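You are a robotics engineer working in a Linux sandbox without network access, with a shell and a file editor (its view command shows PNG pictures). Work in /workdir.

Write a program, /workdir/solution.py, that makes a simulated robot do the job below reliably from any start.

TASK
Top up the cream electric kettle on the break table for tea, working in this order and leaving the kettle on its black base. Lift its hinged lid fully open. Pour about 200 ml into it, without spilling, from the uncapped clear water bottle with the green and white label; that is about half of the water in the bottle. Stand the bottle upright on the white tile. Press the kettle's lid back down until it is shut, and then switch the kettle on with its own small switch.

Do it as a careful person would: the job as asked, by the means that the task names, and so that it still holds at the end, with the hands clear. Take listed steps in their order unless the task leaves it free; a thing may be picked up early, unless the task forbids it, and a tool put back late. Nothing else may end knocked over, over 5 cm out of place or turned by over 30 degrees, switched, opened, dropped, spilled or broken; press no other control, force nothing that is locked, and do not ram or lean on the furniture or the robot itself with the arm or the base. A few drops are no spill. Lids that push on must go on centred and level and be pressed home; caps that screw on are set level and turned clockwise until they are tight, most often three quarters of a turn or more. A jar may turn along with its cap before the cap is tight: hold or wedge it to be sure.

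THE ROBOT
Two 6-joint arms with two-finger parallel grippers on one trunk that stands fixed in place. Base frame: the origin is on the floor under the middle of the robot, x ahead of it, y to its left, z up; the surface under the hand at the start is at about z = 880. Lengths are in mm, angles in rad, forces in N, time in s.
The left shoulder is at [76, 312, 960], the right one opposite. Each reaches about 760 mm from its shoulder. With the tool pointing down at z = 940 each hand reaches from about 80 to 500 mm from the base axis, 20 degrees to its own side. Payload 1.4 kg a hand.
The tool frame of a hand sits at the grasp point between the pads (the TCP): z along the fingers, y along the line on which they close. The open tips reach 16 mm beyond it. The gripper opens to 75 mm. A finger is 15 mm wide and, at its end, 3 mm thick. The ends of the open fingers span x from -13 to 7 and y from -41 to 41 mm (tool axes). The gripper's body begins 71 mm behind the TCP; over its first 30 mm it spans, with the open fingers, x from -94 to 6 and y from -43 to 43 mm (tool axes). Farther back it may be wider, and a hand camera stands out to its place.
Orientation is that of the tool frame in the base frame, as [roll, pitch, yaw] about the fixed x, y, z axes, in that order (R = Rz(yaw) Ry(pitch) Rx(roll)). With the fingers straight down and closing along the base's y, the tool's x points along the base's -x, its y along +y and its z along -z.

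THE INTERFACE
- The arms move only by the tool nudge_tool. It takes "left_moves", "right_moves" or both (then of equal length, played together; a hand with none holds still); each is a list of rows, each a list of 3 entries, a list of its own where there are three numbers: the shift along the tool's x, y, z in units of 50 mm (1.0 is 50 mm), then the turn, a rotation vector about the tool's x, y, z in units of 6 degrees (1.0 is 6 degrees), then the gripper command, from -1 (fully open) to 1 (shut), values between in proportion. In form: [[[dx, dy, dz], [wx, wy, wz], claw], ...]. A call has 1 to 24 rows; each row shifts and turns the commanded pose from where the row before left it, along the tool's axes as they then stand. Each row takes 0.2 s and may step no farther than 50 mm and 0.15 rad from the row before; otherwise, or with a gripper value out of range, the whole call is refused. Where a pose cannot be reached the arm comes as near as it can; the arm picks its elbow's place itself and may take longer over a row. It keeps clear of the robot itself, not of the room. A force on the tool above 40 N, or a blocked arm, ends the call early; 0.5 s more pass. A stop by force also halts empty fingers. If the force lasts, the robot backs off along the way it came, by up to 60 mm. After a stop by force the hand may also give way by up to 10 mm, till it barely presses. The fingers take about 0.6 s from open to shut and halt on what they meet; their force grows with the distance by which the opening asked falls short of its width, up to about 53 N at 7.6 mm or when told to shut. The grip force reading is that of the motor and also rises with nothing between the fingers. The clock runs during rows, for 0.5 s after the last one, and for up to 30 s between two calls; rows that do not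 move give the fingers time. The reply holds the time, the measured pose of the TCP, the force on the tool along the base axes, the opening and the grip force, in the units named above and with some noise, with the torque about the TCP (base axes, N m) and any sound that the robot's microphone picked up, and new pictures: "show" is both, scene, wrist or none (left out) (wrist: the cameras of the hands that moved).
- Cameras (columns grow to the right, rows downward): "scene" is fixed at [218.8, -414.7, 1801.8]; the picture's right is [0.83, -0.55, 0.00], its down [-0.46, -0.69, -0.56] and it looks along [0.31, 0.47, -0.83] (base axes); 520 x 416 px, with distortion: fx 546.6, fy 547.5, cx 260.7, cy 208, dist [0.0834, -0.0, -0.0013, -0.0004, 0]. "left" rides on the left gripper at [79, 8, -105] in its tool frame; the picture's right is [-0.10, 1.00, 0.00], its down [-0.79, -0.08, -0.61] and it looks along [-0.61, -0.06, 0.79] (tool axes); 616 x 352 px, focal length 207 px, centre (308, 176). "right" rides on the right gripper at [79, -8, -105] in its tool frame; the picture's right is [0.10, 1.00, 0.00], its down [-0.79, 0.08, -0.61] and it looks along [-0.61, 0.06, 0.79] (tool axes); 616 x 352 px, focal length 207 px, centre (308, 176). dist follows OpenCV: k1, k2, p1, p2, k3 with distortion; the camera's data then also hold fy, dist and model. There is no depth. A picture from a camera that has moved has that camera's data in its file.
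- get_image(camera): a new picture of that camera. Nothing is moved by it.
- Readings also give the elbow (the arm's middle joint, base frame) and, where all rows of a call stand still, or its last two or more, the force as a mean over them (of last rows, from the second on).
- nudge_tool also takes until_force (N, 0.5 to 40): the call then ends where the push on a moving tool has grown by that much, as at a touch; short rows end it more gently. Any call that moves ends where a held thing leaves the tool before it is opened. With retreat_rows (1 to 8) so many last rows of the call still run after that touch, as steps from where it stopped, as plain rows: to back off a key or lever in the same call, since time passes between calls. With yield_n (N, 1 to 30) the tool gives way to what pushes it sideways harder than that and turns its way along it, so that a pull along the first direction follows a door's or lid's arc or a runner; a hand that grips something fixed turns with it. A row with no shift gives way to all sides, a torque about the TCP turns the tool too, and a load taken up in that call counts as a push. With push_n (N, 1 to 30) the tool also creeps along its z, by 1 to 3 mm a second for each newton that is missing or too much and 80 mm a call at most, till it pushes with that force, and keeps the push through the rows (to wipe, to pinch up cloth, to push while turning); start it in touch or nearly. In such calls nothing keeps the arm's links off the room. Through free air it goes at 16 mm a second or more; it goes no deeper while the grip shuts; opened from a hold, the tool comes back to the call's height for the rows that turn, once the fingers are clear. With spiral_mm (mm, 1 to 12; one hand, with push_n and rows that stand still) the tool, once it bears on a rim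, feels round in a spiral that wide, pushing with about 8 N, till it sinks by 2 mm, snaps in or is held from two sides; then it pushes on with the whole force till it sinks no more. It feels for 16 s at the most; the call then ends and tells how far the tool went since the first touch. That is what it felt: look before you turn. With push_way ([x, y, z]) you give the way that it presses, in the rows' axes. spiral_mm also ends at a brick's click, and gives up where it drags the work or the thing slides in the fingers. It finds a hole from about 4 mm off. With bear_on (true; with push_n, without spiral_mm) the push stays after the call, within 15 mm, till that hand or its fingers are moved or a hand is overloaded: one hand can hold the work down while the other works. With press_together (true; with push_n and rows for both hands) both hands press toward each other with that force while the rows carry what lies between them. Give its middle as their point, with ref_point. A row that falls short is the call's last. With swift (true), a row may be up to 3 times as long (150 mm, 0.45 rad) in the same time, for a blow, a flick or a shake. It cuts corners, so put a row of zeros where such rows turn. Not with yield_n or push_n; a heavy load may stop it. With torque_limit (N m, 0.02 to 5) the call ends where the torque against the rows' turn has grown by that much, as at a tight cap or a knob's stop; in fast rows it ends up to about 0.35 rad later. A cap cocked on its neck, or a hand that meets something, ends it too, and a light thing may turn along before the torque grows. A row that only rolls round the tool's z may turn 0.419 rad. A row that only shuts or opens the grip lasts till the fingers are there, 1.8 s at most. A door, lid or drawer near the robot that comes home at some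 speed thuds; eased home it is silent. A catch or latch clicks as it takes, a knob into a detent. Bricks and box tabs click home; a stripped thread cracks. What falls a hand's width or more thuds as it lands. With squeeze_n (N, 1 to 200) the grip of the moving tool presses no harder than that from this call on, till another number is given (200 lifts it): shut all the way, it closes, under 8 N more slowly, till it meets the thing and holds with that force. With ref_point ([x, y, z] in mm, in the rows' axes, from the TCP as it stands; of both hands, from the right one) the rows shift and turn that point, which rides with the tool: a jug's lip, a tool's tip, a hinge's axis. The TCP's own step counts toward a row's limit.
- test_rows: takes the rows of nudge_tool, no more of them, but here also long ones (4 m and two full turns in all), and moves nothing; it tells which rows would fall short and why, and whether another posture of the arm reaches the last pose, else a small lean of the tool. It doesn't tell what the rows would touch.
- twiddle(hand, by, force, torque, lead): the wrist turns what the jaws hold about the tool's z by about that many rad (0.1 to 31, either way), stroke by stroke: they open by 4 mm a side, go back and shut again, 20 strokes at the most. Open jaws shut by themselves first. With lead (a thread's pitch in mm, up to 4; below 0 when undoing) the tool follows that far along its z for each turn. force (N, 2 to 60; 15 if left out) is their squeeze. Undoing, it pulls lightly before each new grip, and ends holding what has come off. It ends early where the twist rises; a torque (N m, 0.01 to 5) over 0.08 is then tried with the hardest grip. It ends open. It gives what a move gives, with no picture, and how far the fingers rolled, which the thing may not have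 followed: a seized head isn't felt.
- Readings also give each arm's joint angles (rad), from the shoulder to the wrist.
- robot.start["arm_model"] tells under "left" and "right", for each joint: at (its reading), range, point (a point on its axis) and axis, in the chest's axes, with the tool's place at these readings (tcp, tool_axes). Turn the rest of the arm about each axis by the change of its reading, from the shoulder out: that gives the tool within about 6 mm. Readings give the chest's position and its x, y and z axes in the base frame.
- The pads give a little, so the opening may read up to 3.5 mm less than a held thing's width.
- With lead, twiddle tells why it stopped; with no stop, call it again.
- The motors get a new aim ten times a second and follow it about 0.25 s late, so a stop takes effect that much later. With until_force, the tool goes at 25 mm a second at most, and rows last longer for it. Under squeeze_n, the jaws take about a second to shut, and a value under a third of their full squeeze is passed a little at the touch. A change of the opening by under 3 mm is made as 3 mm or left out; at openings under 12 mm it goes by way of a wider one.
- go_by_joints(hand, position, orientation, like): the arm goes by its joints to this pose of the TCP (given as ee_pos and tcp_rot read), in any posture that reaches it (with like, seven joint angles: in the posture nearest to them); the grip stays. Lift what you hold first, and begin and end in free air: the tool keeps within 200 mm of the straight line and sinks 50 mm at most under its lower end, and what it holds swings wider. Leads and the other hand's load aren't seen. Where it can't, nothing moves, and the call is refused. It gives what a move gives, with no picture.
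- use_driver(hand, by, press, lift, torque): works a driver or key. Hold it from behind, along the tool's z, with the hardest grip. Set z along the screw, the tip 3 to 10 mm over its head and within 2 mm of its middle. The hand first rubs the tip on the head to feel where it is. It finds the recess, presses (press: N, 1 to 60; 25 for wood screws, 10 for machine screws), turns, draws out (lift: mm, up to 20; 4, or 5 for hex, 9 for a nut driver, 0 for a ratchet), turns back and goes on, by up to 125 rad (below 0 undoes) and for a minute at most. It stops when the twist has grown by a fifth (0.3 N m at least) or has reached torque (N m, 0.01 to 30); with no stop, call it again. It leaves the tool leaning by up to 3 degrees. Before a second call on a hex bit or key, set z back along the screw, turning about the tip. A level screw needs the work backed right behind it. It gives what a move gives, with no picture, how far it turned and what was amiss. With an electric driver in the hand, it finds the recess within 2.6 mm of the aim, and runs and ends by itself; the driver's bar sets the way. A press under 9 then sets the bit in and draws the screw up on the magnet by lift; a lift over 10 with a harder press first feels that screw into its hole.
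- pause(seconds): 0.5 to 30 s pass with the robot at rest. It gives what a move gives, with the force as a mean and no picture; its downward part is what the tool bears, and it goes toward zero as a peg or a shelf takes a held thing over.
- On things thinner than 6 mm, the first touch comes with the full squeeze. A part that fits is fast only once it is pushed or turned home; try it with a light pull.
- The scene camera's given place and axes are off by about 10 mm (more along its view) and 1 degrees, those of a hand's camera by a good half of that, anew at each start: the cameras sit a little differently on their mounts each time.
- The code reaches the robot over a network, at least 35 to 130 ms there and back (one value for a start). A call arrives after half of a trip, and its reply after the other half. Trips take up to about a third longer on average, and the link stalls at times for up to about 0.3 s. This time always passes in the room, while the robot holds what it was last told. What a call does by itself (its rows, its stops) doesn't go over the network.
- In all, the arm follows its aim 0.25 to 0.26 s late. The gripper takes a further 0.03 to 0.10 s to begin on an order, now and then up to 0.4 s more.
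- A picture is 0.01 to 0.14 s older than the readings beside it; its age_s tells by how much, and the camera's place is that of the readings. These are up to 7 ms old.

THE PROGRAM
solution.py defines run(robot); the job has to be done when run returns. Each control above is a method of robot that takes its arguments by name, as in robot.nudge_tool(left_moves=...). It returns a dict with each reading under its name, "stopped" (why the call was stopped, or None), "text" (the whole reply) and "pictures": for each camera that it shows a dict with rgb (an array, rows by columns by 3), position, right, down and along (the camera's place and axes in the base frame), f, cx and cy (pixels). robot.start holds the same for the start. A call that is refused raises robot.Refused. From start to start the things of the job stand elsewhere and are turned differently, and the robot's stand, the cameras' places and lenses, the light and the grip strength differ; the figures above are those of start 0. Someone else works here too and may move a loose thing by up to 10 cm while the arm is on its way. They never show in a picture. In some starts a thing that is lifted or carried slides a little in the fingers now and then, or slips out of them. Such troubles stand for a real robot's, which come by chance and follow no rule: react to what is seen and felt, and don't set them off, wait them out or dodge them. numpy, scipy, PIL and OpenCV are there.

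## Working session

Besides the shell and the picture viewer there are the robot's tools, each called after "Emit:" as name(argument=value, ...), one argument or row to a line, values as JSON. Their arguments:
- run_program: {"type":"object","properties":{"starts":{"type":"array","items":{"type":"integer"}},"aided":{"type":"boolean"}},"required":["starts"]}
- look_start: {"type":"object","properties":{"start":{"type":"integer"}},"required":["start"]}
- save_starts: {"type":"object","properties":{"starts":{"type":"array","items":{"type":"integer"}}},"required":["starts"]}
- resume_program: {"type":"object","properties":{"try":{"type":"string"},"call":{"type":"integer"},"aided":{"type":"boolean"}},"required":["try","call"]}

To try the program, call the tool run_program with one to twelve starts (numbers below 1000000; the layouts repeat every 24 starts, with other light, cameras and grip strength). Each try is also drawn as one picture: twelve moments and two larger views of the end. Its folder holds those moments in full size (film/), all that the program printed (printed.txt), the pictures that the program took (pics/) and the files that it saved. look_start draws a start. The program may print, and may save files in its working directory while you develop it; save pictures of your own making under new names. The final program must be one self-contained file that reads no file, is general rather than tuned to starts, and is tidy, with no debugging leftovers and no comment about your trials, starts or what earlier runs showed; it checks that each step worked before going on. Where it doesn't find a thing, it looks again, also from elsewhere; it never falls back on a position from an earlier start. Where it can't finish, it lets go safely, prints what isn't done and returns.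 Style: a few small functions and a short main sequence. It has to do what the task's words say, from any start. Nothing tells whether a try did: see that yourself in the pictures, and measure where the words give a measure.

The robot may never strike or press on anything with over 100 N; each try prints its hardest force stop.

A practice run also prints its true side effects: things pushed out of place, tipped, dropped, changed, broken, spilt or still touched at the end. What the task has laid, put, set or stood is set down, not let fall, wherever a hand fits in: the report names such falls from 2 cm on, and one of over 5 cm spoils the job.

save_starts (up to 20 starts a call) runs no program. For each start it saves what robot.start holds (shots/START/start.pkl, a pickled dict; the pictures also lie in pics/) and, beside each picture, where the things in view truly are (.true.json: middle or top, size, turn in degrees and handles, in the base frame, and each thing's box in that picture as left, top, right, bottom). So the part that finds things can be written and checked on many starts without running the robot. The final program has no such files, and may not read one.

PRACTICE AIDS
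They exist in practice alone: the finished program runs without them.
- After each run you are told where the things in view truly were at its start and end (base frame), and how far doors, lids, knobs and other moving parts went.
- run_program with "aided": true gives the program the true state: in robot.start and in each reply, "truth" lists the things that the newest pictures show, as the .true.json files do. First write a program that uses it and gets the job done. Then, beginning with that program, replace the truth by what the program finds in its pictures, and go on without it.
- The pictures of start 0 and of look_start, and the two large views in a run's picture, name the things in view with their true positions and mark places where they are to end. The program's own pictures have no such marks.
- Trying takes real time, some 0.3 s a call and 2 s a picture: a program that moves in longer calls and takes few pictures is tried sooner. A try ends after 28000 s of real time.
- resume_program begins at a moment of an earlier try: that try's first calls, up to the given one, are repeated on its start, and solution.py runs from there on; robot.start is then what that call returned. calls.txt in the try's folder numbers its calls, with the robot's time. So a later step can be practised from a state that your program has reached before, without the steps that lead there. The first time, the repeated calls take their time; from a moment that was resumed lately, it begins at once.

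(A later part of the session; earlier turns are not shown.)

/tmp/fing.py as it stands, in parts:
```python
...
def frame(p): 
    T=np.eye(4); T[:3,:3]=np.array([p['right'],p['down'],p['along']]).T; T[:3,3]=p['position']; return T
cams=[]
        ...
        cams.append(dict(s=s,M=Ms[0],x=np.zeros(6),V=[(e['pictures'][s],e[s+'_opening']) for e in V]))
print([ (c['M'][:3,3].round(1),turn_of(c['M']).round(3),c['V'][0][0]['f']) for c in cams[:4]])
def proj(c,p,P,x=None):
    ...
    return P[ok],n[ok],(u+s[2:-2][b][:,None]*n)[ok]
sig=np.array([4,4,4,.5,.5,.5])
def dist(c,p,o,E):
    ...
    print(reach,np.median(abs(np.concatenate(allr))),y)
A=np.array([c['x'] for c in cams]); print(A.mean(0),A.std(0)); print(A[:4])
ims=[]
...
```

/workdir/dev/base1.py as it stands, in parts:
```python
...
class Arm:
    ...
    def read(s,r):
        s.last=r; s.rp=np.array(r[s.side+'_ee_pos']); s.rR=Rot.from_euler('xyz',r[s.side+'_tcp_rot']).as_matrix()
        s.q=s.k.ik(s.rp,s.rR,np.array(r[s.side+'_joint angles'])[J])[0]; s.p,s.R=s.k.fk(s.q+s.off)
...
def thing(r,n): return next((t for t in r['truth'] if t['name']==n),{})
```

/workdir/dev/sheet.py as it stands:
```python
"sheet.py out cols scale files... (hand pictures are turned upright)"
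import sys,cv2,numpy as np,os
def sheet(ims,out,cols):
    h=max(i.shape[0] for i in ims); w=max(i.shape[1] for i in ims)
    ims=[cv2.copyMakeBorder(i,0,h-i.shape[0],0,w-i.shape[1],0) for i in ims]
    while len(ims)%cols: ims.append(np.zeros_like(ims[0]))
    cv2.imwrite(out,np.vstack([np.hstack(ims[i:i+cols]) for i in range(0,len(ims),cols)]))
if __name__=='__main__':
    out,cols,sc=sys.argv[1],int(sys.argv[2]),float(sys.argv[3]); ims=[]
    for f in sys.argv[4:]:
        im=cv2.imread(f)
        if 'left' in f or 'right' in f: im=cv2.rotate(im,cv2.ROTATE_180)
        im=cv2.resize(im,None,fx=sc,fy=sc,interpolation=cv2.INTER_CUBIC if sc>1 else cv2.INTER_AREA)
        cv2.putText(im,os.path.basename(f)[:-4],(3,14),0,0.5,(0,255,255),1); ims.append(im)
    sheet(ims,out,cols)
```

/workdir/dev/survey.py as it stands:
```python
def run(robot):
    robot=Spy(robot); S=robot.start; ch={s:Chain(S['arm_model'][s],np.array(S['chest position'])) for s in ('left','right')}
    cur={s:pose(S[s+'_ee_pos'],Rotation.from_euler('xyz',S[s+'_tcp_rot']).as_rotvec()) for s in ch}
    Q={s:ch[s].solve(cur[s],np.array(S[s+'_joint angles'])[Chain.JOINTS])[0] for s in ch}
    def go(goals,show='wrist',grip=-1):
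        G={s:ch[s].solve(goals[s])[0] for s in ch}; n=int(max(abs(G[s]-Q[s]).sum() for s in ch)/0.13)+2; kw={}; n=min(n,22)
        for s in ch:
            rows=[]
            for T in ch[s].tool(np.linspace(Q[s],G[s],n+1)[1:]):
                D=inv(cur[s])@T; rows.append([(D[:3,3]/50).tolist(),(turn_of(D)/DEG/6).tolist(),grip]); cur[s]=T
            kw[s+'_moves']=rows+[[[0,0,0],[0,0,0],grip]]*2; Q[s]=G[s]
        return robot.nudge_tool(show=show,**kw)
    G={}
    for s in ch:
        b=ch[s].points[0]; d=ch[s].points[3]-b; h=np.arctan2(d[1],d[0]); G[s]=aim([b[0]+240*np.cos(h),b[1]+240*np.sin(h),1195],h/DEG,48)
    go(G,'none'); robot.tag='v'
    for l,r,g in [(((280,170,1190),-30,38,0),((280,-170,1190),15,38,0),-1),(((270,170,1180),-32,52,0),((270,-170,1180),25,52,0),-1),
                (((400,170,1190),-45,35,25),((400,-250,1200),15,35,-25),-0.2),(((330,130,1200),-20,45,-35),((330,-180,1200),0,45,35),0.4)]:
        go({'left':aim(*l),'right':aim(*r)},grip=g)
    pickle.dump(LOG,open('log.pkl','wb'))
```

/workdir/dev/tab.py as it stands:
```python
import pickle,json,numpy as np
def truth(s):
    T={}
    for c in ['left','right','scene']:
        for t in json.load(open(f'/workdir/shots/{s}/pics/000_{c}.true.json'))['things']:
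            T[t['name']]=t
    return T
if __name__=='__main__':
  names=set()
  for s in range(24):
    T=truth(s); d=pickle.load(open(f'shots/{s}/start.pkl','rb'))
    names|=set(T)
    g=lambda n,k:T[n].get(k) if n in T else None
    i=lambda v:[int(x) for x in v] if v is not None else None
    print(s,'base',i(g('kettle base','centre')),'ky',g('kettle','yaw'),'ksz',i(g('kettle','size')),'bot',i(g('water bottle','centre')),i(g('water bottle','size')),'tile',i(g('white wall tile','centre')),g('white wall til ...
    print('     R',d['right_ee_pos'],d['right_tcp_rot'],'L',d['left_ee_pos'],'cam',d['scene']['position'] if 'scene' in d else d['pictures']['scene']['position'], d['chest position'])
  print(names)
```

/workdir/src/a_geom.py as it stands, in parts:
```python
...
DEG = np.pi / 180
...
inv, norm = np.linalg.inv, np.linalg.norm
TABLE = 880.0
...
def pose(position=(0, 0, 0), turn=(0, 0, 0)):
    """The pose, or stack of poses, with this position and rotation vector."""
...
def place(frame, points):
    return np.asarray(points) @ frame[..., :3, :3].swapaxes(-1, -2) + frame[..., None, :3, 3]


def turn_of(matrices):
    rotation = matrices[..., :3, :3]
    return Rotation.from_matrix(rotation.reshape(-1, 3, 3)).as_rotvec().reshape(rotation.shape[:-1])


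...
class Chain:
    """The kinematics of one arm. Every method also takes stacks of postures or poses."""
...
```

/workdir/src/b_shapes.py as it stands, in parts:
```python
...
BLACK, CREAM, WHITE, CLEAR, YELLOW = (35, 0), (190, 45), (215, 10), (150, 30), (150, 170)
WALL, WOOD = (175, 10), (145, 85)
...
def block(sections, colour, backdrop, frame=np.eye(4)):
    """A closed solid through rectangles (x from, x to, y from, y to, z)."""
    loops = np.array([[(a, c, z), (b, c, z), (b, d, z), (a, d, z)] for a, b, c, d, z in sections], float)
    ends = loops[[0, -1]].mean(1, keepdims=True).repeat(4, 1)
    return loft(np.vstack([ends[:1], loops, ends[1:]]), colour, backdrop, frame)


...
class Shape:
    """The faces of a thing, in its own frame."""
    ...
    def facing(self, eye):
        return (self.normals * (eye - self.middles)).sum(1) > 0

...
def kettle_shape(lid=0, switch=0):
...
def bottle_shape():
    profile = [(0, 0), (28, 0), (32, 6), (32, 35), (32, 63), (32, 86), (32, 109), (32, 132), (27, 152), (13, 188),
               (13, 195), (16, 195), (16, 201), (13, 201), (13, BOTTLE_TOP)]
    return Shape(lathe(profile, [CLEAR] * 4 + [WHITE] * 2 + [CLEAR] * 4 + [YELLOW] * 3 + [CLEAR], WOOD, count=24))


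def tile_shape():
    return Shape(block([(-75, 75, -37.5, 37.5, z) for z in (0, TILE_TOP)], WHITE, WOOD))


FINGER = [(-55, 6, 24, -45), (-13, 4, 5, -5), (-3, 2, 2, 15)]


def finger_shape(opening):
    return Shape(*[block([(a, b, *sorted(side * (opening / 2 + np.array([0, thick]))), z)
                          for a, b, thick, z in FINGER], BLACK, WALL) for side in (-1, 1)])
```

View /workdir/v/a.png

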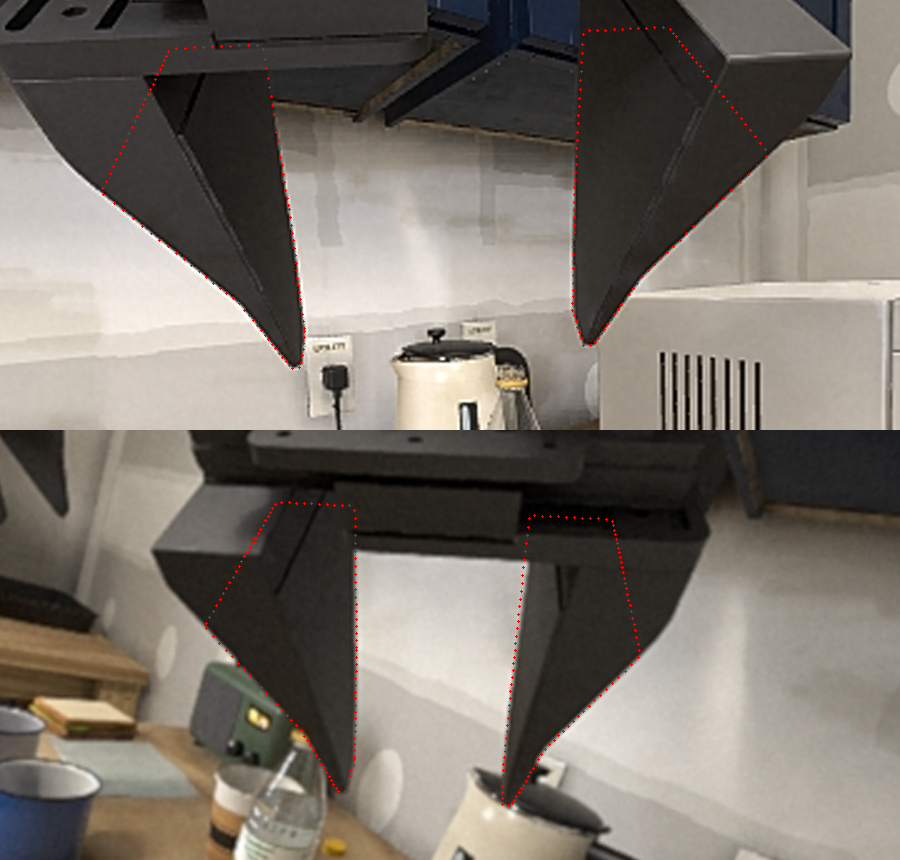

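```bash
cd /workdir; python - <<'EOF'
s=open('/tmp/fing.py').read()
s=s.replace("print([ (c['M']","""for n in range(24):
    if n in (0,2,3,5,7,9,12,14): continue
    e=pickle.load(open(f'/workdir/shots/{n}/start.pkl','rb'))
    for s in ('left','right'):
        cams.append(dict(s=s,n=n,M=inv(pose(e[s+'_ee_pos'],Rotation.from_euler('xyz',e[s+'_tcp_rot']).as_rotvec()))@frame(e['pictures'][s]),x=np.zeros(6),V=[(e['pictures'][s],e[s+'_opening'])]))
FINGER=[(-45.8,4.7,20.8,-45),(-27.3,4.3,7.5,-12.5),(-7.4,4.4,2.6,14.2)]
0 and print([ (c['M']""").replace("sig=np.array([4,4,4,.5,.5,.5])","sig=np.array([3.5,3.5,6,.4,.4,.4])")
s=s.replace("print(A[:4])","print(np.median(A,0)); [print(c['n'],c['M'][:3,:3]@c['x'][:3],c['M'][:3,:3]@c['x'][3:]) for c in cams if c.get('n') in (4,11,16) and c['s']=='right']")
open('/tmp/fing2.py','w').write(s)
EOF
python /tmp/fing2.py; python - <<'EOF'
import pickle,sys,numpy as np
sys.path.insert(0,'/workdir/dev')
L=pickle.load(open('/workdir/runs/004_start11/log.pkl','rb')); print(len(L))
EOF
```

```text
22 0.3431595013085626 [-47.73   5.    22.31 -45.   -27.58   5.11   7.63 -10.99  -7.57   4.96   2.39  17.28]
14 0.22166050653146752 [-47.29   5.95  21.12 -45.   -26.71   5.34   7.4  -11.32  -7.03   5.05   2.7   15.76]
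8 0.21463016571065613 [-46.65   5.98  20.86 -45.   -26.13   5.59   7.35 -12.    -6.58   5.36   2.71  14.71]
4 0.2064875094057993 [-46.9    5.83  20.8  -45.   -26.38   5.46   7.39 -12.17  -6.49   5.32   2.67  14.61]
3 0.2173785969067179 [-46.95   5.81  20.85 -45.   -26.22   5.45   7.36 -11.93  -6.36   5.45   2.64  14.57]
2 0.21594206771601 [-47.2    5.7   20.91 -45.   -26.41   5.35   7.44 -12.07  -6.56   5.36   2.61  14.65]
[ 0.16  0.14 -0.07  0.    0.01 -0.03] [3.42 3.28 6.14 0.21 0.2  0.27]
[-0.36  0.96  0.17 -0.03  0.   -0.01]
4 [-5.53  2.61  1.19] [ 0.01 -0.16 -0.17]
11 [-2.12  1.21  0.07] [ 0.25 -0.18 -0.31]
16 [-1.95 -0.54  0.89] [ 0.13  0.11 -0.05]
46
```

```bash
cd /workdir; python - <<'EOF'
s=open('src/b_shapes.py').read()
a=s.index("FINGER = [")
s=s[:a]+'''def finger_shape(opening):
    sections = [(-47, 5.7, 20.9, -45), (-26.4, 5.4, 7.4, -12), (-6.5, 5.4, 2.6, 14.8)]
    return Shape(*[block([(a, b, *sorted([side * opening / 2, side * (opening / 2 + thick)]), z)
                          for a, b, thick, z in sections], BLACK, WALL) for side in (-1, 1)])


def palm_shape(opening):
    half = max(opening / 2 + 30, 45)
    return Shape(block([(-94, 7, -half, half, z) for z in (-120, -70, -44)], BLACK, WALL))
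'''
open('src/b_shapes.py','w').write(s)
EOF
cat > src/c_see.py <<'EOF'


# ---------------------------------------------------------------- seeing

def sample(image, pixels):
    pixels = pixels.astype(np.float32)
    return cv2.remap(image, pixels[..., 0], pixels[..., 1], cv2.INTER_LINEAR)


class View:
    """A hand camera's picture, as slopes of brightness and yellowness."""

    def __init__(self, side, picture):
        self.side, self.focal = side, picture["f"]
        self.centre = np.array([picture["cx"], picture["cy"]]) - 0.5
        rgb = picture["rgb"].astype(np.float32)
        self.size = np.array(rgb.shape[1::-1])
        colour = np.dstack([rgb.mean(2), rgb[..., 0] - rgb[..., 2]]) * (200 / float(np.percentile(rgb, 90)))
        self.sharp, soft = (np.dstack([cv2.Sobel(cv2.GaussianBlur(colour, (0, 0), blur), -1, *way, scale=1 / 8)
                                       for way in ((1, 0), (0, 1))]) for blur in (0.5, 1.3))
        self.soft = soft / np.sqrt((soft ** 2).sum(2, keepdims=True) + 5 ** 2)

    def pixels(self, points):
        """Where points, given in the camera's frame, lie in the picture."""
        return points[..., :2] / np.maximum(points[..., 2:], 10) * self.focal + self.centre

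    def depths(self, seen_shapes):
        """A depth picture of shapes that stand at the given poses before the camera."""
        depth = np.full(self.size[::-1], np.inf, np.float32)
        faces = np.vstack([place(frame, shape.corners[shape.facing(inv(frame)[:3, 3])]) for shape, frame in seen_shapes])
        faces = faces[faces[..., 2].min(1) > 10]
        far, corners = faces[..., 2].max(1), np.rint(self.pixels(faces)).astype(np.int32)
        for i in np.argsort(-far):
            cv2.fillConvexPoly(depth, corners[i], far[i])
        return depth

    def outline(self, shape, frame, cover):
        """The shape's visible outline: points, pixels, normals and the slopes expected there."""
        distance = norm(place(frame, shape.middles[::8]), axis=1).mean()
        points, ways, contrast = shape.outline(inv(frame)[:3, 3], 2.5 * distance / self.focal)
        seen = place(frame, points)
        pixels = self.pixels(seen)
        along = self.pixels(place(frame, points + ways)) - pixels
        stretch = norm(along, axis=1, keepdims=True)
        normals = along[:, ::-1] * [1, -1] / (stretch + 1e-9)
        weight = np.minimum(stretch * distance / self.focal, 1) / np.maximum(norm(contrast, axis=1, keepdims=True), 70)
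        slopes = (normals[:, :, None] * (contrast * weight)[:, None]).reshape(-1, 4)
        column, row = np.rint(pixels.clip(0, self.size - 1)).astype(int).T
        visible = ((pixels > 3) & (pixels < self.size - 4)).all(1) & (seen[:, 2] > 30)
        visible &= cover[row, column] > seen[:, 2] - 5
        return points[visible], pixels[visible], normals[visible], slopes[visible]

    def best_shift(self, pixels, slopes, reach):
        """How well an outline fits the picture at best when shifted by up to reach pixels, and that shift."""
        if len(pixels) < 10:
            return 0, np.zeros(2)
        steps = np.arange(-(reach // 2), reach // 2 + 1) * 2
        shifts = np.stack(np.meshgrid(steps, steps), -1).reshape(-1, 2)
        fits = sample(self.soft, pixels + shifts[:, None]).reshape(len(shifts), -1) @ slopes.ravel()
        return fits.max(), shifts[fits.argmax()]

    def edges(self, pixels, normals, slopes, reach):
        """How far along its normal each outline point finds its edge, and how clearly (0 to 1)."""
        steps = np.arange(-reach, reach + 0.1, 0.5)
        found = sample(self.sharp, pixels[:, None] + steps[:, None] * normals[:, None])
        response = (found * slopes[:, None]).sum(-1)
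        rows = np.arange(len(pixels))
        best = (response * np.exp(-0.5 * (steps / reach) ** 2)).argmax(1).clip(1, len(steps) - 2)
        before, peak, after = (response[rows, best + k] for k in (-1, 0, 1))
        offsets = steps[best] + (0.25 * (after - before) / np.maximum(2 * peak - before - after, 1e-6)).clip(-0.5, 0.5)
        return offsets, np.maximum(peak, 0) / np.hypot(norm(found[rows, best], axis=1), 8)


class Belief:
    """Mean and covariance of all that is uncertain, six numbers for each name."""

    def __init__(self, names):
        self.part = {name: slice(6 * i, 6 * i + 6) for i, name in enumerate(names)}
        self.mean, self.cov = np.zeros(6 * len(names)), np.zeros((6 * len(names),) * 2)

    def __getitem__(self, name):
        return self.mean[self.part[name]]

    def loosen(self, name, spread):
        self.cov[self.part[name], self.part[name]] += np.diag(np.square(spread))

    def reset(self, name, value, spread):
        part = self.part[name]
        self.mean[part], self.cov[part], self.cov[:, part] = value, 0, 0
        self.loosen(name, spread)

    def frame(self, name, state=None):
        values = (self.mean if state is None else state)[..., self.part[name]]
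        return pose(values[..., :3], values[..., 3:])

    def around(self, state):
        """The state, followed by copies of it with one number each raised a little."""
        return state + np.vstack([np.zeros(len(state)), NUDGE * np.eye(len(state))])

    def solve(self, state, slopes, misses, weights, tolerance):
        """Mean and covariance after measurements that are linearised at the state; outliers count little."""
        misses = misses + slopes @ (state - self.mean)
        change = state - self.mean
        for _ in range(5):
            weighted = slopes.T * (weights / (1 + ((misses - slopes @ change) / tolerance) ** 2))
            cov = np.linalg.solve(np.eye(len(state)) + self.cov @ weighted @ slopes, self.cov)
            change = cov @ weighted @ misses
        return self.mean + change, (cov + cov.T) / 2


NUDGE = 1e-4
STANDING = np.array([1, 1, 0, 0, 0, DEG])


class Scene:
    """Where the things stand and where the hands truly are."""
    SIDES = ("left", "right")

    def __init__(self, arms):
        self.arms, self.views = arms, {}
        self.belief = Belief([*arms, *(side + " camera" for side in arms), "kettle", "bottle", "tile"])
        for side in arms:
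            self.belief.loosen(side, np.array([0.7, 1, 1.5, 2.5, 2, 2.5]) * DEG)
            self.belief.loosen(side + " camera", [3.5, 3.5, 6] + [0.3 * DEG] * 3)
        self.shapes, self.holder = {}, {}

    def tool(self, side, state=None):
        errors = (self.belief.mean if state is None else state)[..., self.belief.part[side]]
        return self.arms[side].chain.tool(self.arms[side].reading + errors)

    def frame(self, name, state=None):
        """The pose of a thing; that of a held one is kept in the tool's frame."""
        own = self.belief.frame(name, state) if name in self.belief.part else np.eye(4)
        return self.tool(self.holder[name], state) @ own if name in self.holder else own

    def camera(self, view, state=None):
        return self.tool(view.side, state) @ self.arms[view.side].seat @ self.belief.frame(view.side + " camera", state)

    def seen(self, view, name, state=None):
        return inv(self.camera(view, state)) @ self.frame(name, state)

    def take(self, side, picture):
        self.views[side], opening = View(side, picture), self.arms[side].opening
        self.shapes[side + " fingers"], self.shapes[side + " palm"] = finger_shape(opening), palm_shape(opening)
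        self.holder[side + " fingers"] = self.holder[side + " palm"] = side

    def cover(self, view, name):
        """A depth picture of all that may hide the thing."""
        others = [(shape, self.seen(view, other)) for other, shape in self.shapes.items() if other != name]
        return cv2.erode(view.depths(others), np.ones((5, 5)))

    def outline(self, view, name, shape, state, cover):
        frame = self.seen(view, name, state)
        return view.outline(shape, frame, np.minimum(cover, view.depths([(shape, frame)])))

    def slopes(self, view, name, points, state):
        """How the points move in the picture with each number of the state."""
        pixels = view.pixels(place(self.seen(view, name, self.belief.around(state)), points))
        return np.moveaxis(pixels[1:] - pixels[0], 0, -1) / NUDGE

    def doubt(self, view, name, shape):
        """By how many pixels the thing may lie off its expected place in the picture."""
        slopes = self.slopes(view, name, shape.middles.mean(0, keepdims=True), self.belief.mean)[0]
        return np.clip(3 * np.sqrt(np.diag(slopes @ self.belief.cov @ slopes.T).max()), 2, 50)

    def refine(self, name, shape, covers):
        """Fit the outline to the pictures. Gives the share of it that is found, and the new mean and covariance."""
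        state, cov, share = self.belief.mean, self.belief.cov, 0
        for turn, reach in enumerate((5, 4, 3, 2, 2)):
            found, length = [], 25
            for view, cover in covers.items():
                points, pixels, normals, slopes = self.outline(view, name, shape, state, cover)
                if len(points) < 10:
                    continue
                shift = view.best_shift(pixels, slopes, self.doubt(view, name, shape))[1] if turn == 0 else np.zeros(2)
                offsets, clear = view.edges(pixels + shift, normals, slopes, reach)
                found.append((np.einsum("pa,pas->ps", normals, self.slopes(view, name, points, state)),
                              offsets + normals @ shift, clear))
                length += norm(slopes, axis=1).sum()
            if not found:
                break
            slopes, misses, clear = map(np.concatenate, zip(*found))
            share = (clear * np.exp(-0.5 * misses ** 2)).sum() / length
            state, cov = self.belief.solve(state, slopes, misses, clear ** 2, 6 if turn == 0 else reach / 3)
        return share, state, cov

    def rank(self, name, shape, covers, places):
        """The places (x, y, yaw), sorted by how well the thing's outline there fits the pictures."""
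        fits, lengths = np.zeros(len(places)), np.full(len(places), 25.0)
        frames = pose(np.c_[places[:, :2], np.full(len(places), TABLE)], places[:, 2:] * Z)
        for view, cover in covers.items():
            reach = self.doubt(view, name, shape)
            for i, frame in enumerate(inv(self.camera(view)) @ frames):
                _, pixels, _, slopes = view.outline(shape, frame, cover)
                fits[i] += view.best_shift(pixels, slopes, reach)[0]
                lengths[i] += norm(slopes, axis=1).sum()
        self.last = np.sort(fits / lengths)[::-1]
        return places[np.argsort(-fits / lengths)]
EOF
cat > dev/off.py <<'EOF'
import pickle,glob,sys,time
sys.path.insert(0,'/workdir/dev')
from tab import truth
from sheet import sheet
for f in ('a_geom','b_shapes','c_see'): exec(open(f'/workdir/src/{f}.py').read())
np.set_printoptions(precision=1,suppress=True,linewidth=190)
def camT(p):
    T=np.eye(4); T[:3,:3]=np.array([p['right'],p['down'],p['along']]).T; T[:3,3]=p['position']; return T
class FA:
    def __init__(s,S,side):
        s.side=side; s.chain=Chain(S['arm_model'][side],np.array(S['chest position'])); s.read(S); T=inv(s.T)@camT(S['pictures'][side]); s.seat=pose(T[:3,3],turn_of(T))
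    def read(s,e):
        s.T=pose(e[s.side+'_ee_pos'],Rotation.from_euler('xyz',e[s.side+'_tcp_rot']).as_rotvec()); s.reading=s.chain.solve(s.T,np.array(e[s.side+'_joint angles'])[Chain.JOINTS])[0]; s.opening=e[s.side+'_opening']
def true3(n):
    T=truth(n%24); k=T['kettle']['centre']; t=T['white wall tile']
    return np.array([k[0],k[1]+31]),np.array(T['water bottle']['centre'][:2]),np.array([*t['centre'][:2],t['yaw']])
def draw(sc,view,rgb,names,S=2,box=None):
    im=cv2.resize(rgb[:,:,::-1],None,fx=S,fy=S,interpolation=cv2.INTER_CUBIC); allp=[]
    for n in names:
        if n not in sc.shapes: continue
        P,px,nr,sl=sc.outline(view,n,sc.shapes[n],sc.belief.mean,sc.cover(view,n))
        if len(P)<3: continue
        o,c=view.edges(px,nr,sl,2); allp.append(px)
        for u,oo,cc in zip(px,o,c): cv2.circle(im,tuple(((u+.5)*S).astype(int)),1,(0,255,0) if abs(oo)<1 and cc>.3 else (0,0,255),-1)
    if box and allp:
        c=((np.vstack(allp).min(0)+np.vstack(allp).max(0))/2*S).astype(int); im=cv2.getRectSubPix(im,box,(float(c[0]),float(c[1])))
    elif box: im=np.zeros((box[1],box[0],3),np.uint8)
    return cv2.rotate(im,cv2.ROTATE_180)
EOF
cat > /tmp/t1.py <<'EOF'
exec(open('/workdir/dev/off.py').read())
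ims=[]
def grid(x,y,step,yaws): return np.array(list(product(np.arange(*x,step),np.arange(*y,step),np.radians(yaws))))
for n in (0,2,3,5,7,9,12,14):
    L=pickle.load(open(f'/workdir/runs/010_start{n}/log.pkl','rb')); arms={s:FA(L[0],s) for s in ('left','right')}; sc=Scene(arms); K,B,T=true3(n); print('start',n)
    for i in (2,3,4,5):
        e=L[i]; out=[]
        for s in arms: arms[s].read(e); sc.belief.loosen(s,[0.1*DEG]*6); sc.take(s,e['pictures'][s])
        def fit(name,views=None):
            cov={v:sc.cover(v,name) for v in views or sc.views.values()}; sh,sc.belief.mean,sc.belief.cov=sc.refine(name,sc.shapes[name],cov); out.append('%s %.2f'%(name[:7],sh))
        def search(name,shape,places,spread):
            t=time.time(); cov={v:sc.cover(v,name) for v in sc.views.values()}; sc.belief.reset(name,[*places.mean(0)[:2],TABLE,0,0,0],STANDING*[spread[0]/4,spread[0]/4,0,0,0,0])
            R=sc.rank(name,shape,cov,places); far=np.nonzero(norm(R[:,:2]-R[0,:2],axis=1)>(70 if name!='kettle' else 150))[0][0]
            out.append('[%s %s %.2f 2nd %.2f %.0fs]'%(name,R[0,:2],sc.last[0],sc.last[far],time.time()-t)); sc.shapes[name]=shape
            sc.belief.reset(name,[*R[0,:2],TABLE,0,0,R[0,2]],STANDING*[spread[0],spread[0],0,0,0,spread[1]]+[0,0,1,0,0,0])
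        for s in arms: fit(s+' fingers',[sc.views[s]])
        if i==2: search('kettle',kettle_shape(),grid((550,900),(-400,250),50,[0]),(50,15))
        fit('kettle')
        if i==3:
            search('tile',tile_shape(),grid((300,680),(-400,250),30,range(0,180,12)),(30,10)); fit('tile')
            search('bottle',bottle_shape(),grid((350,750),(-350,300),20,[0]),(20,0)); fit('bottle')
        if i>3: fit('tile'); fit('bottle')
        b=sc.belief; print(' ',' '.join(out),'K',b['kettle'][:2]-K,'%.1f'%(b['kettle'][5]/DEG),*(['B',b['bottle'][:2]-B,'T',b['tile'][:2]-T[:2],'%.1f'%((b['tile'][5]/DEG-T[2]+90)%180-90)] if i>2 else []))
        if i==4: ims.append(draw(sc,sc.views['right'],e['pictures']['right']['rgb'],['kettle','bottle','tile'],2,(600,400)))
sheet(ims,'/workdir/v/a.png',2)
EOF
python /tmp/t1.py
```

```text
start 0
  left fi 0.70 right f 0.69 [kettle [800. -50.] 0.39 2nd 0.34 2s] kettle 0.46 K [34.  -3.4] -4.1
  left fi 0.71 right f 0.69 kettle 0.46 [tile [450. -70.] 0.71 2nd 0.41 3s] tile 0.61 [bottle [590. -50.] 0.27 2nd 0.21 1s] bottle 0.33 K [27.1 10.7] -2.7 B [12. 13.] T [ 9.1 12.9] 0.1
  left fi 0.71 right f 0.68 kettle 0.45 tile 0.59 bottle 0.37 K [27.2 13. ] -1.9 B [14.2 13.3] T [11.7 11.4] 0.7
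  left fi 0.72 right f 0.69 kettle 0.50 tile 0.24 bottle 0.34 K [27.6 12.3] -2.0 B [14.6 12.8] T [12.3 11.1] 0.6
start 2
  left fi 0.71 right f 0.77 [kettle [ 750. -150.] 0.48 2nd 0.31 2s] kettle 0.51 K [6.5 4.4] -5.6
  left fi 0.68 right f 0.69 kettle 0.50 [tile [ 450. -100.] 0.71 2nd 0.41 3s] tile 0.58 [bottle [650. -90.] 0.30 2nd 0.27 1s] bottle 0.30 K [5.  1.2] -5.8 B [2.4 3.5] T [-1.3  4.8] -0.2
  left fi 0.60 right f 0.73 kettle 0.42 tile 0.59 bottle 0.39 K [ 10.8 -15.7] -7.2 B [  8.3 -11.6] T [ 5.1 -6.8] -1.5
  left fi 0.67 right f 0.68 kettle 0.56 tile 0.34 bottle 0.36 K [ 10.8 -16.8] -7.3 B [  7.9 -11.9] T [ 5.2 -7.1] -1.6
start 3
  left fi 0.72 right f 0.68 [kettle [ 800. -200.] 0.46 2nd 0.25 2s] kettle 0.53 K [-4.2 -5.2] -5.9
  left fi 0.70 right f 0.69 kettle 0.54 [tile [ 480. -100.] 0.67 2nd 0.40 3s] tile 0.55 [bottle [650. -30.] 0.31 2nd 0.26 1s] bottle 0.35 K [-6.  6.] -4.9 B [-10.6   6.5] T [-12.7   4.8] 0.8
  left fi 0.65 right f 0.72 kettle 0.46 tile 0.61 bottle 0.35 K [-10.9 -10. ] -5.9 B [-13.4  -7.3] T [-16.  -6.] -0.6
  left fi 0.71 right f 0.66 kettle 0.53 tile 0.46 bottle 0.42 K [ -8.9 -11.3] -6.0 B [-11.3  -8.1] T [-14.   -6.5] -0.6
start 5
  left fi 0.70 right f 0.67 [kettle [ 750. -150.] 0.48 2nd 0.26 2s] kettle 0.53 K [ 6.2 -6.6] -5.9
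  left fi 0.70 right f 0.67 kettle 0.52 [tile [ 390. -160.] 0.67 2nd 0.34 3s] tile 0.62 [bottle [410.  50.] 0.39 2nd 0.20 1s] bottle 0.42 K [ 3.8 -4.2] -5.3 B [-4.6 -2.5] T [-5.8 -5.6] 0.5
  left fi 0.70 right f 0.73 kettle 0.46 tile 0.56 bottle 0.35 K [ 4.2 -0.6] -5.0 B [-4.2 -0.5] T [-4.4 -2.9] 0.5
  left fi 0.71 right f 0.62 kettle 0.49 tile 0.00 bottle 0.37 K [ 4.6 -2.5] -5.1 B [-3.2 -1.4] T [-3.7 -3.6] 0.4
start 7
  left fi 0.66 right f 0.72 [kettle [700. 100.] 0.44 2nd 0.29 2s] kettle 0.48 K [14.3 21.1] -6.2
  left fi 0.69 right f 0.71 kettle 0.45 [tile [420.  80.] 0.73 2nd 0.37 3s] tile 0.62 [bottle [550. 170.] 0.39 2nd 0.18 1s] bottle 0.39 K [10.8 18.6] -6.6 B [ 4.5 19.3] T [ 0.5 17. ] 1.0
  left fi 0.62 right f 0.72 kettle 0.34 tile 0.21 bottle 0.14 K [17.8  7.8] -6.6 B [12.1  9.4] T [7.4 8.5] 0.3
  left fi 0.70 right f 0.68 kettle 0.46 tile 0.00 bottle 0.37 K [18.2  7.8] -6.5 B [11.2 10.2] T [7.4 9. ] 0.3
start 9
  left fi 0.67 right f 0.70 [kettle [ 750. -250.] 0.45 2nd 0.26 2s] kettle 0.53 K [  6.6 -12.1] -5.8
  left fi 0.71 right f 0.71 kettle 0.51 [tile [ 390. -160.] 0.69 2nd 0.35 3s] tile 0.64 [bottle [470. -10.] 0.28 2nd 0.21 1s] bottle 0.35 K [ 7.8 -3.1] -4.8 B [0.4 2.1] T [-2.1 -0.6] 0.1
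  left fi 0.68 right f 0.71 kettle 0.51 tile 0.55 bottle 0.35 K [14.5  6. ] -3.9 B [4.7 5.6] T [5.  3.7] 0.9
  left fi 0.72 right f 0.58 kettle 0.54 tile 0.00 bottle 0.36 K [14.6  5.9] -3.9 B [5.4 5.9] T [5.9 4.3] 0.8
start 12
  left fi 0.68 right f 0.71 [kettle [ 800. -150.] 0.39 2nd 0.23 2s] kettle 0.48 K [ 4.5 -4.9] -5.5
  left fi 0.72 right f 0.63 kettle 0.49 [tile [ 480. -160.] 0.68 2nd 0.44 3s] tile 0.61 [bottle [590.  30.] 0.30 2nd 0.21 1s] bottle 0.31 K [ 2.1 11.5] -3.9 B [-9.9 14.5] T [-11.1  11.1] 0.3
  left fi 0.60 right f 0.63 kettle 0.43 tile 0.57 bottle 0.35 K [-11.5  -8.1] -6.1 B [-13.4  -3.4] T [-19.6  -3.9] -1.8
  left fi 0.73 right f 0.50 kettle 0.51 tile 0.61 bottle 0.35 K [-11.   -9.8] -6.1 B [-13.2  -4.1] T [-19.   -4.8] -1.9
start 14
  left fi 0.75 right f 0.77 [kettle [ 750. -100.] 0.41 2nd 0.24 2s] kettle 0.48 K [21.  -8.7] -5.6
  left fi 0.65 right f 0.61 kettle 0.46 [tile [510.  80.] 0.73 2nd 0.43 3s] tile 0.59 [bottle [530. -50.] 0.40 2nd 0.23 1s] bottle 0.42 K [13.2  9.4] -3.8 B [ 0.9 10.5] T [-2.2 12.5] 0.8
  left fi 0.70 right f 0.71 kettle 0.46 tile 0.46 bottle 0.34 K [15.  12.8] -3.3 B [ 5.9 11. ] T [ 4.  13.3] 1.1
  left fi 0.70 right f 0.68 kettle 0.51 tile 0.56 bottle 0.40 K [16.3 13.1] -3.4 B [ 7.4 11. ] T [ 5.2 13.3] 1.2
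```

View /workdir/v/a.png

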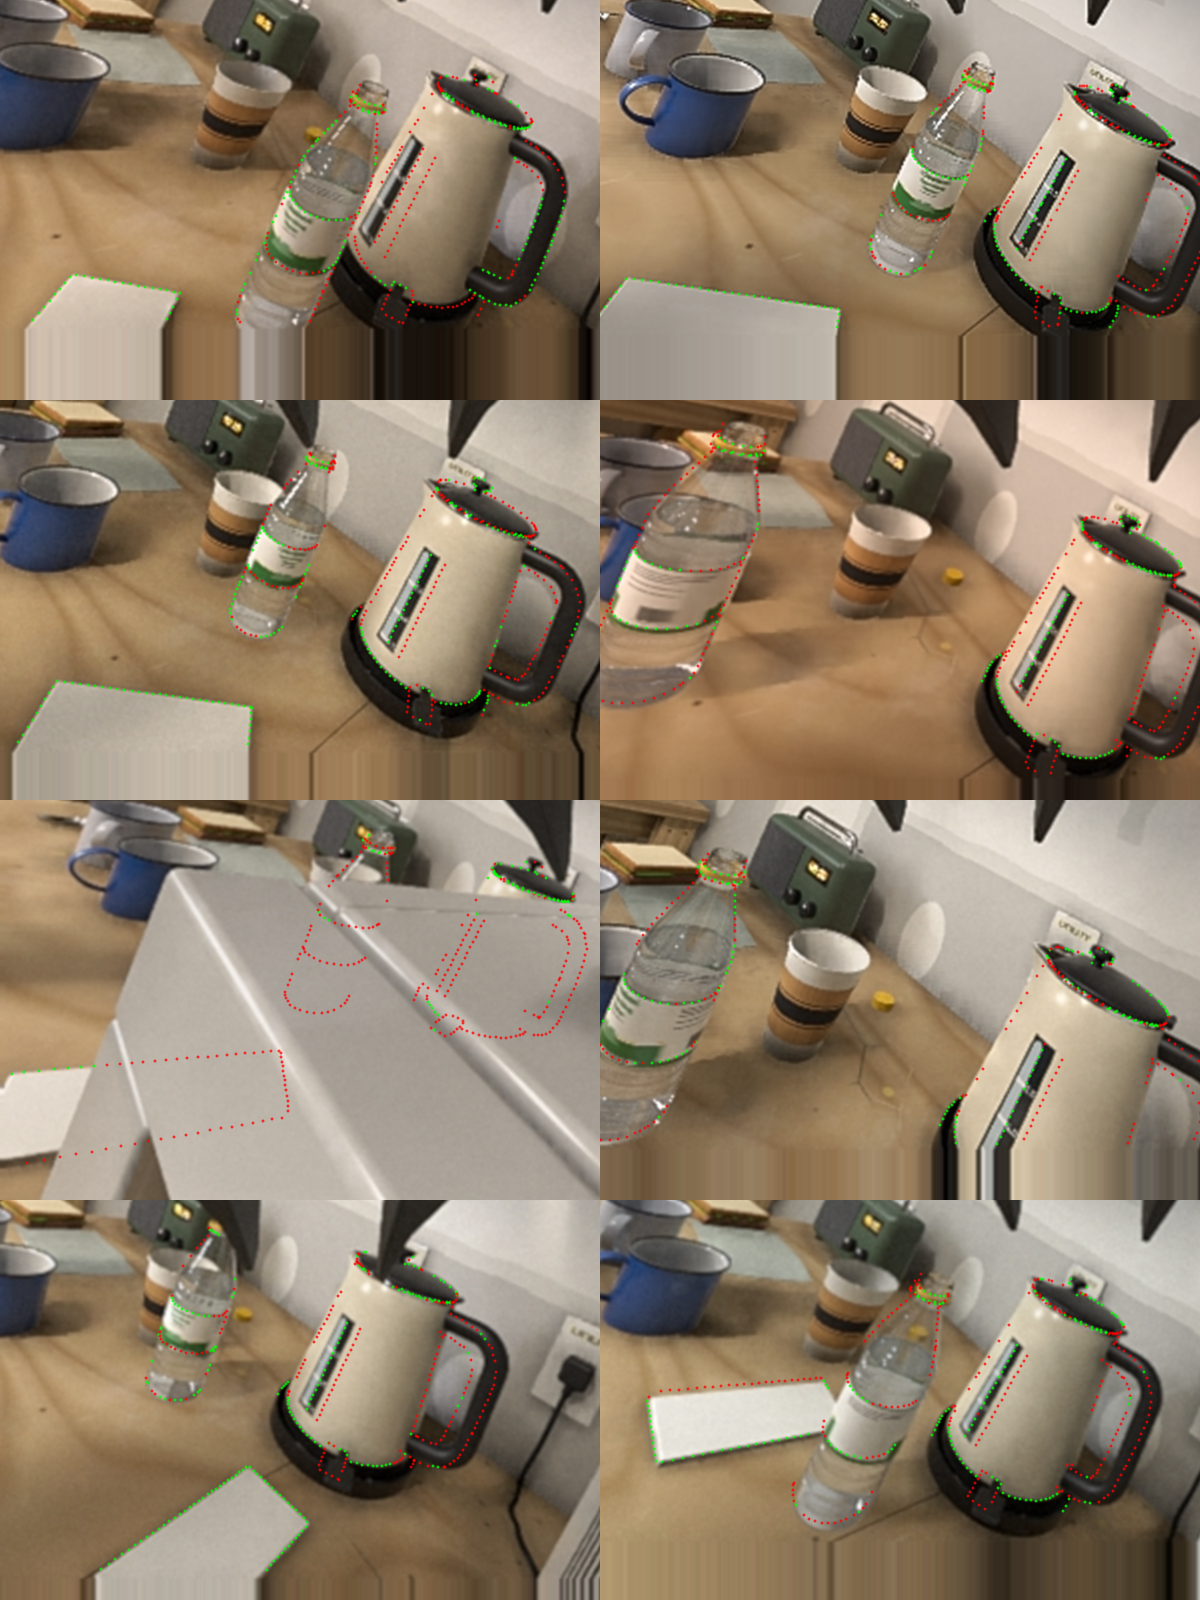

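```bash
cd /workdir; python - <<'EOF'
import pickle,cv2,numpy as np
L=pickle.load(open('runs/008_start11/log.pkl','rb')); ims=[]
g=lambda t,c='right':[e for e in L if e['tag']==t and c in e.get('pictures',{})][-1]['pictures'][c]['rgb']
for t in ('s0','s1','s2','s3'):
    im=cv2.rotate(g(t)[:,:,::-1],cv2.ROTATE_180)[70:352,120:520]; ims.append(cv2.resize((255*(im/255.)**0.6).astype(np.uint8),None,fx=1.6,fy=1.6,interpolation=cv2.INTER_CUBIC))
cv2.imwrite('v/a.png',np.vstack([np.hstack(ims[:2]),np.hstack(ims[2:])]))
EOF
```

```text
(no output)
```

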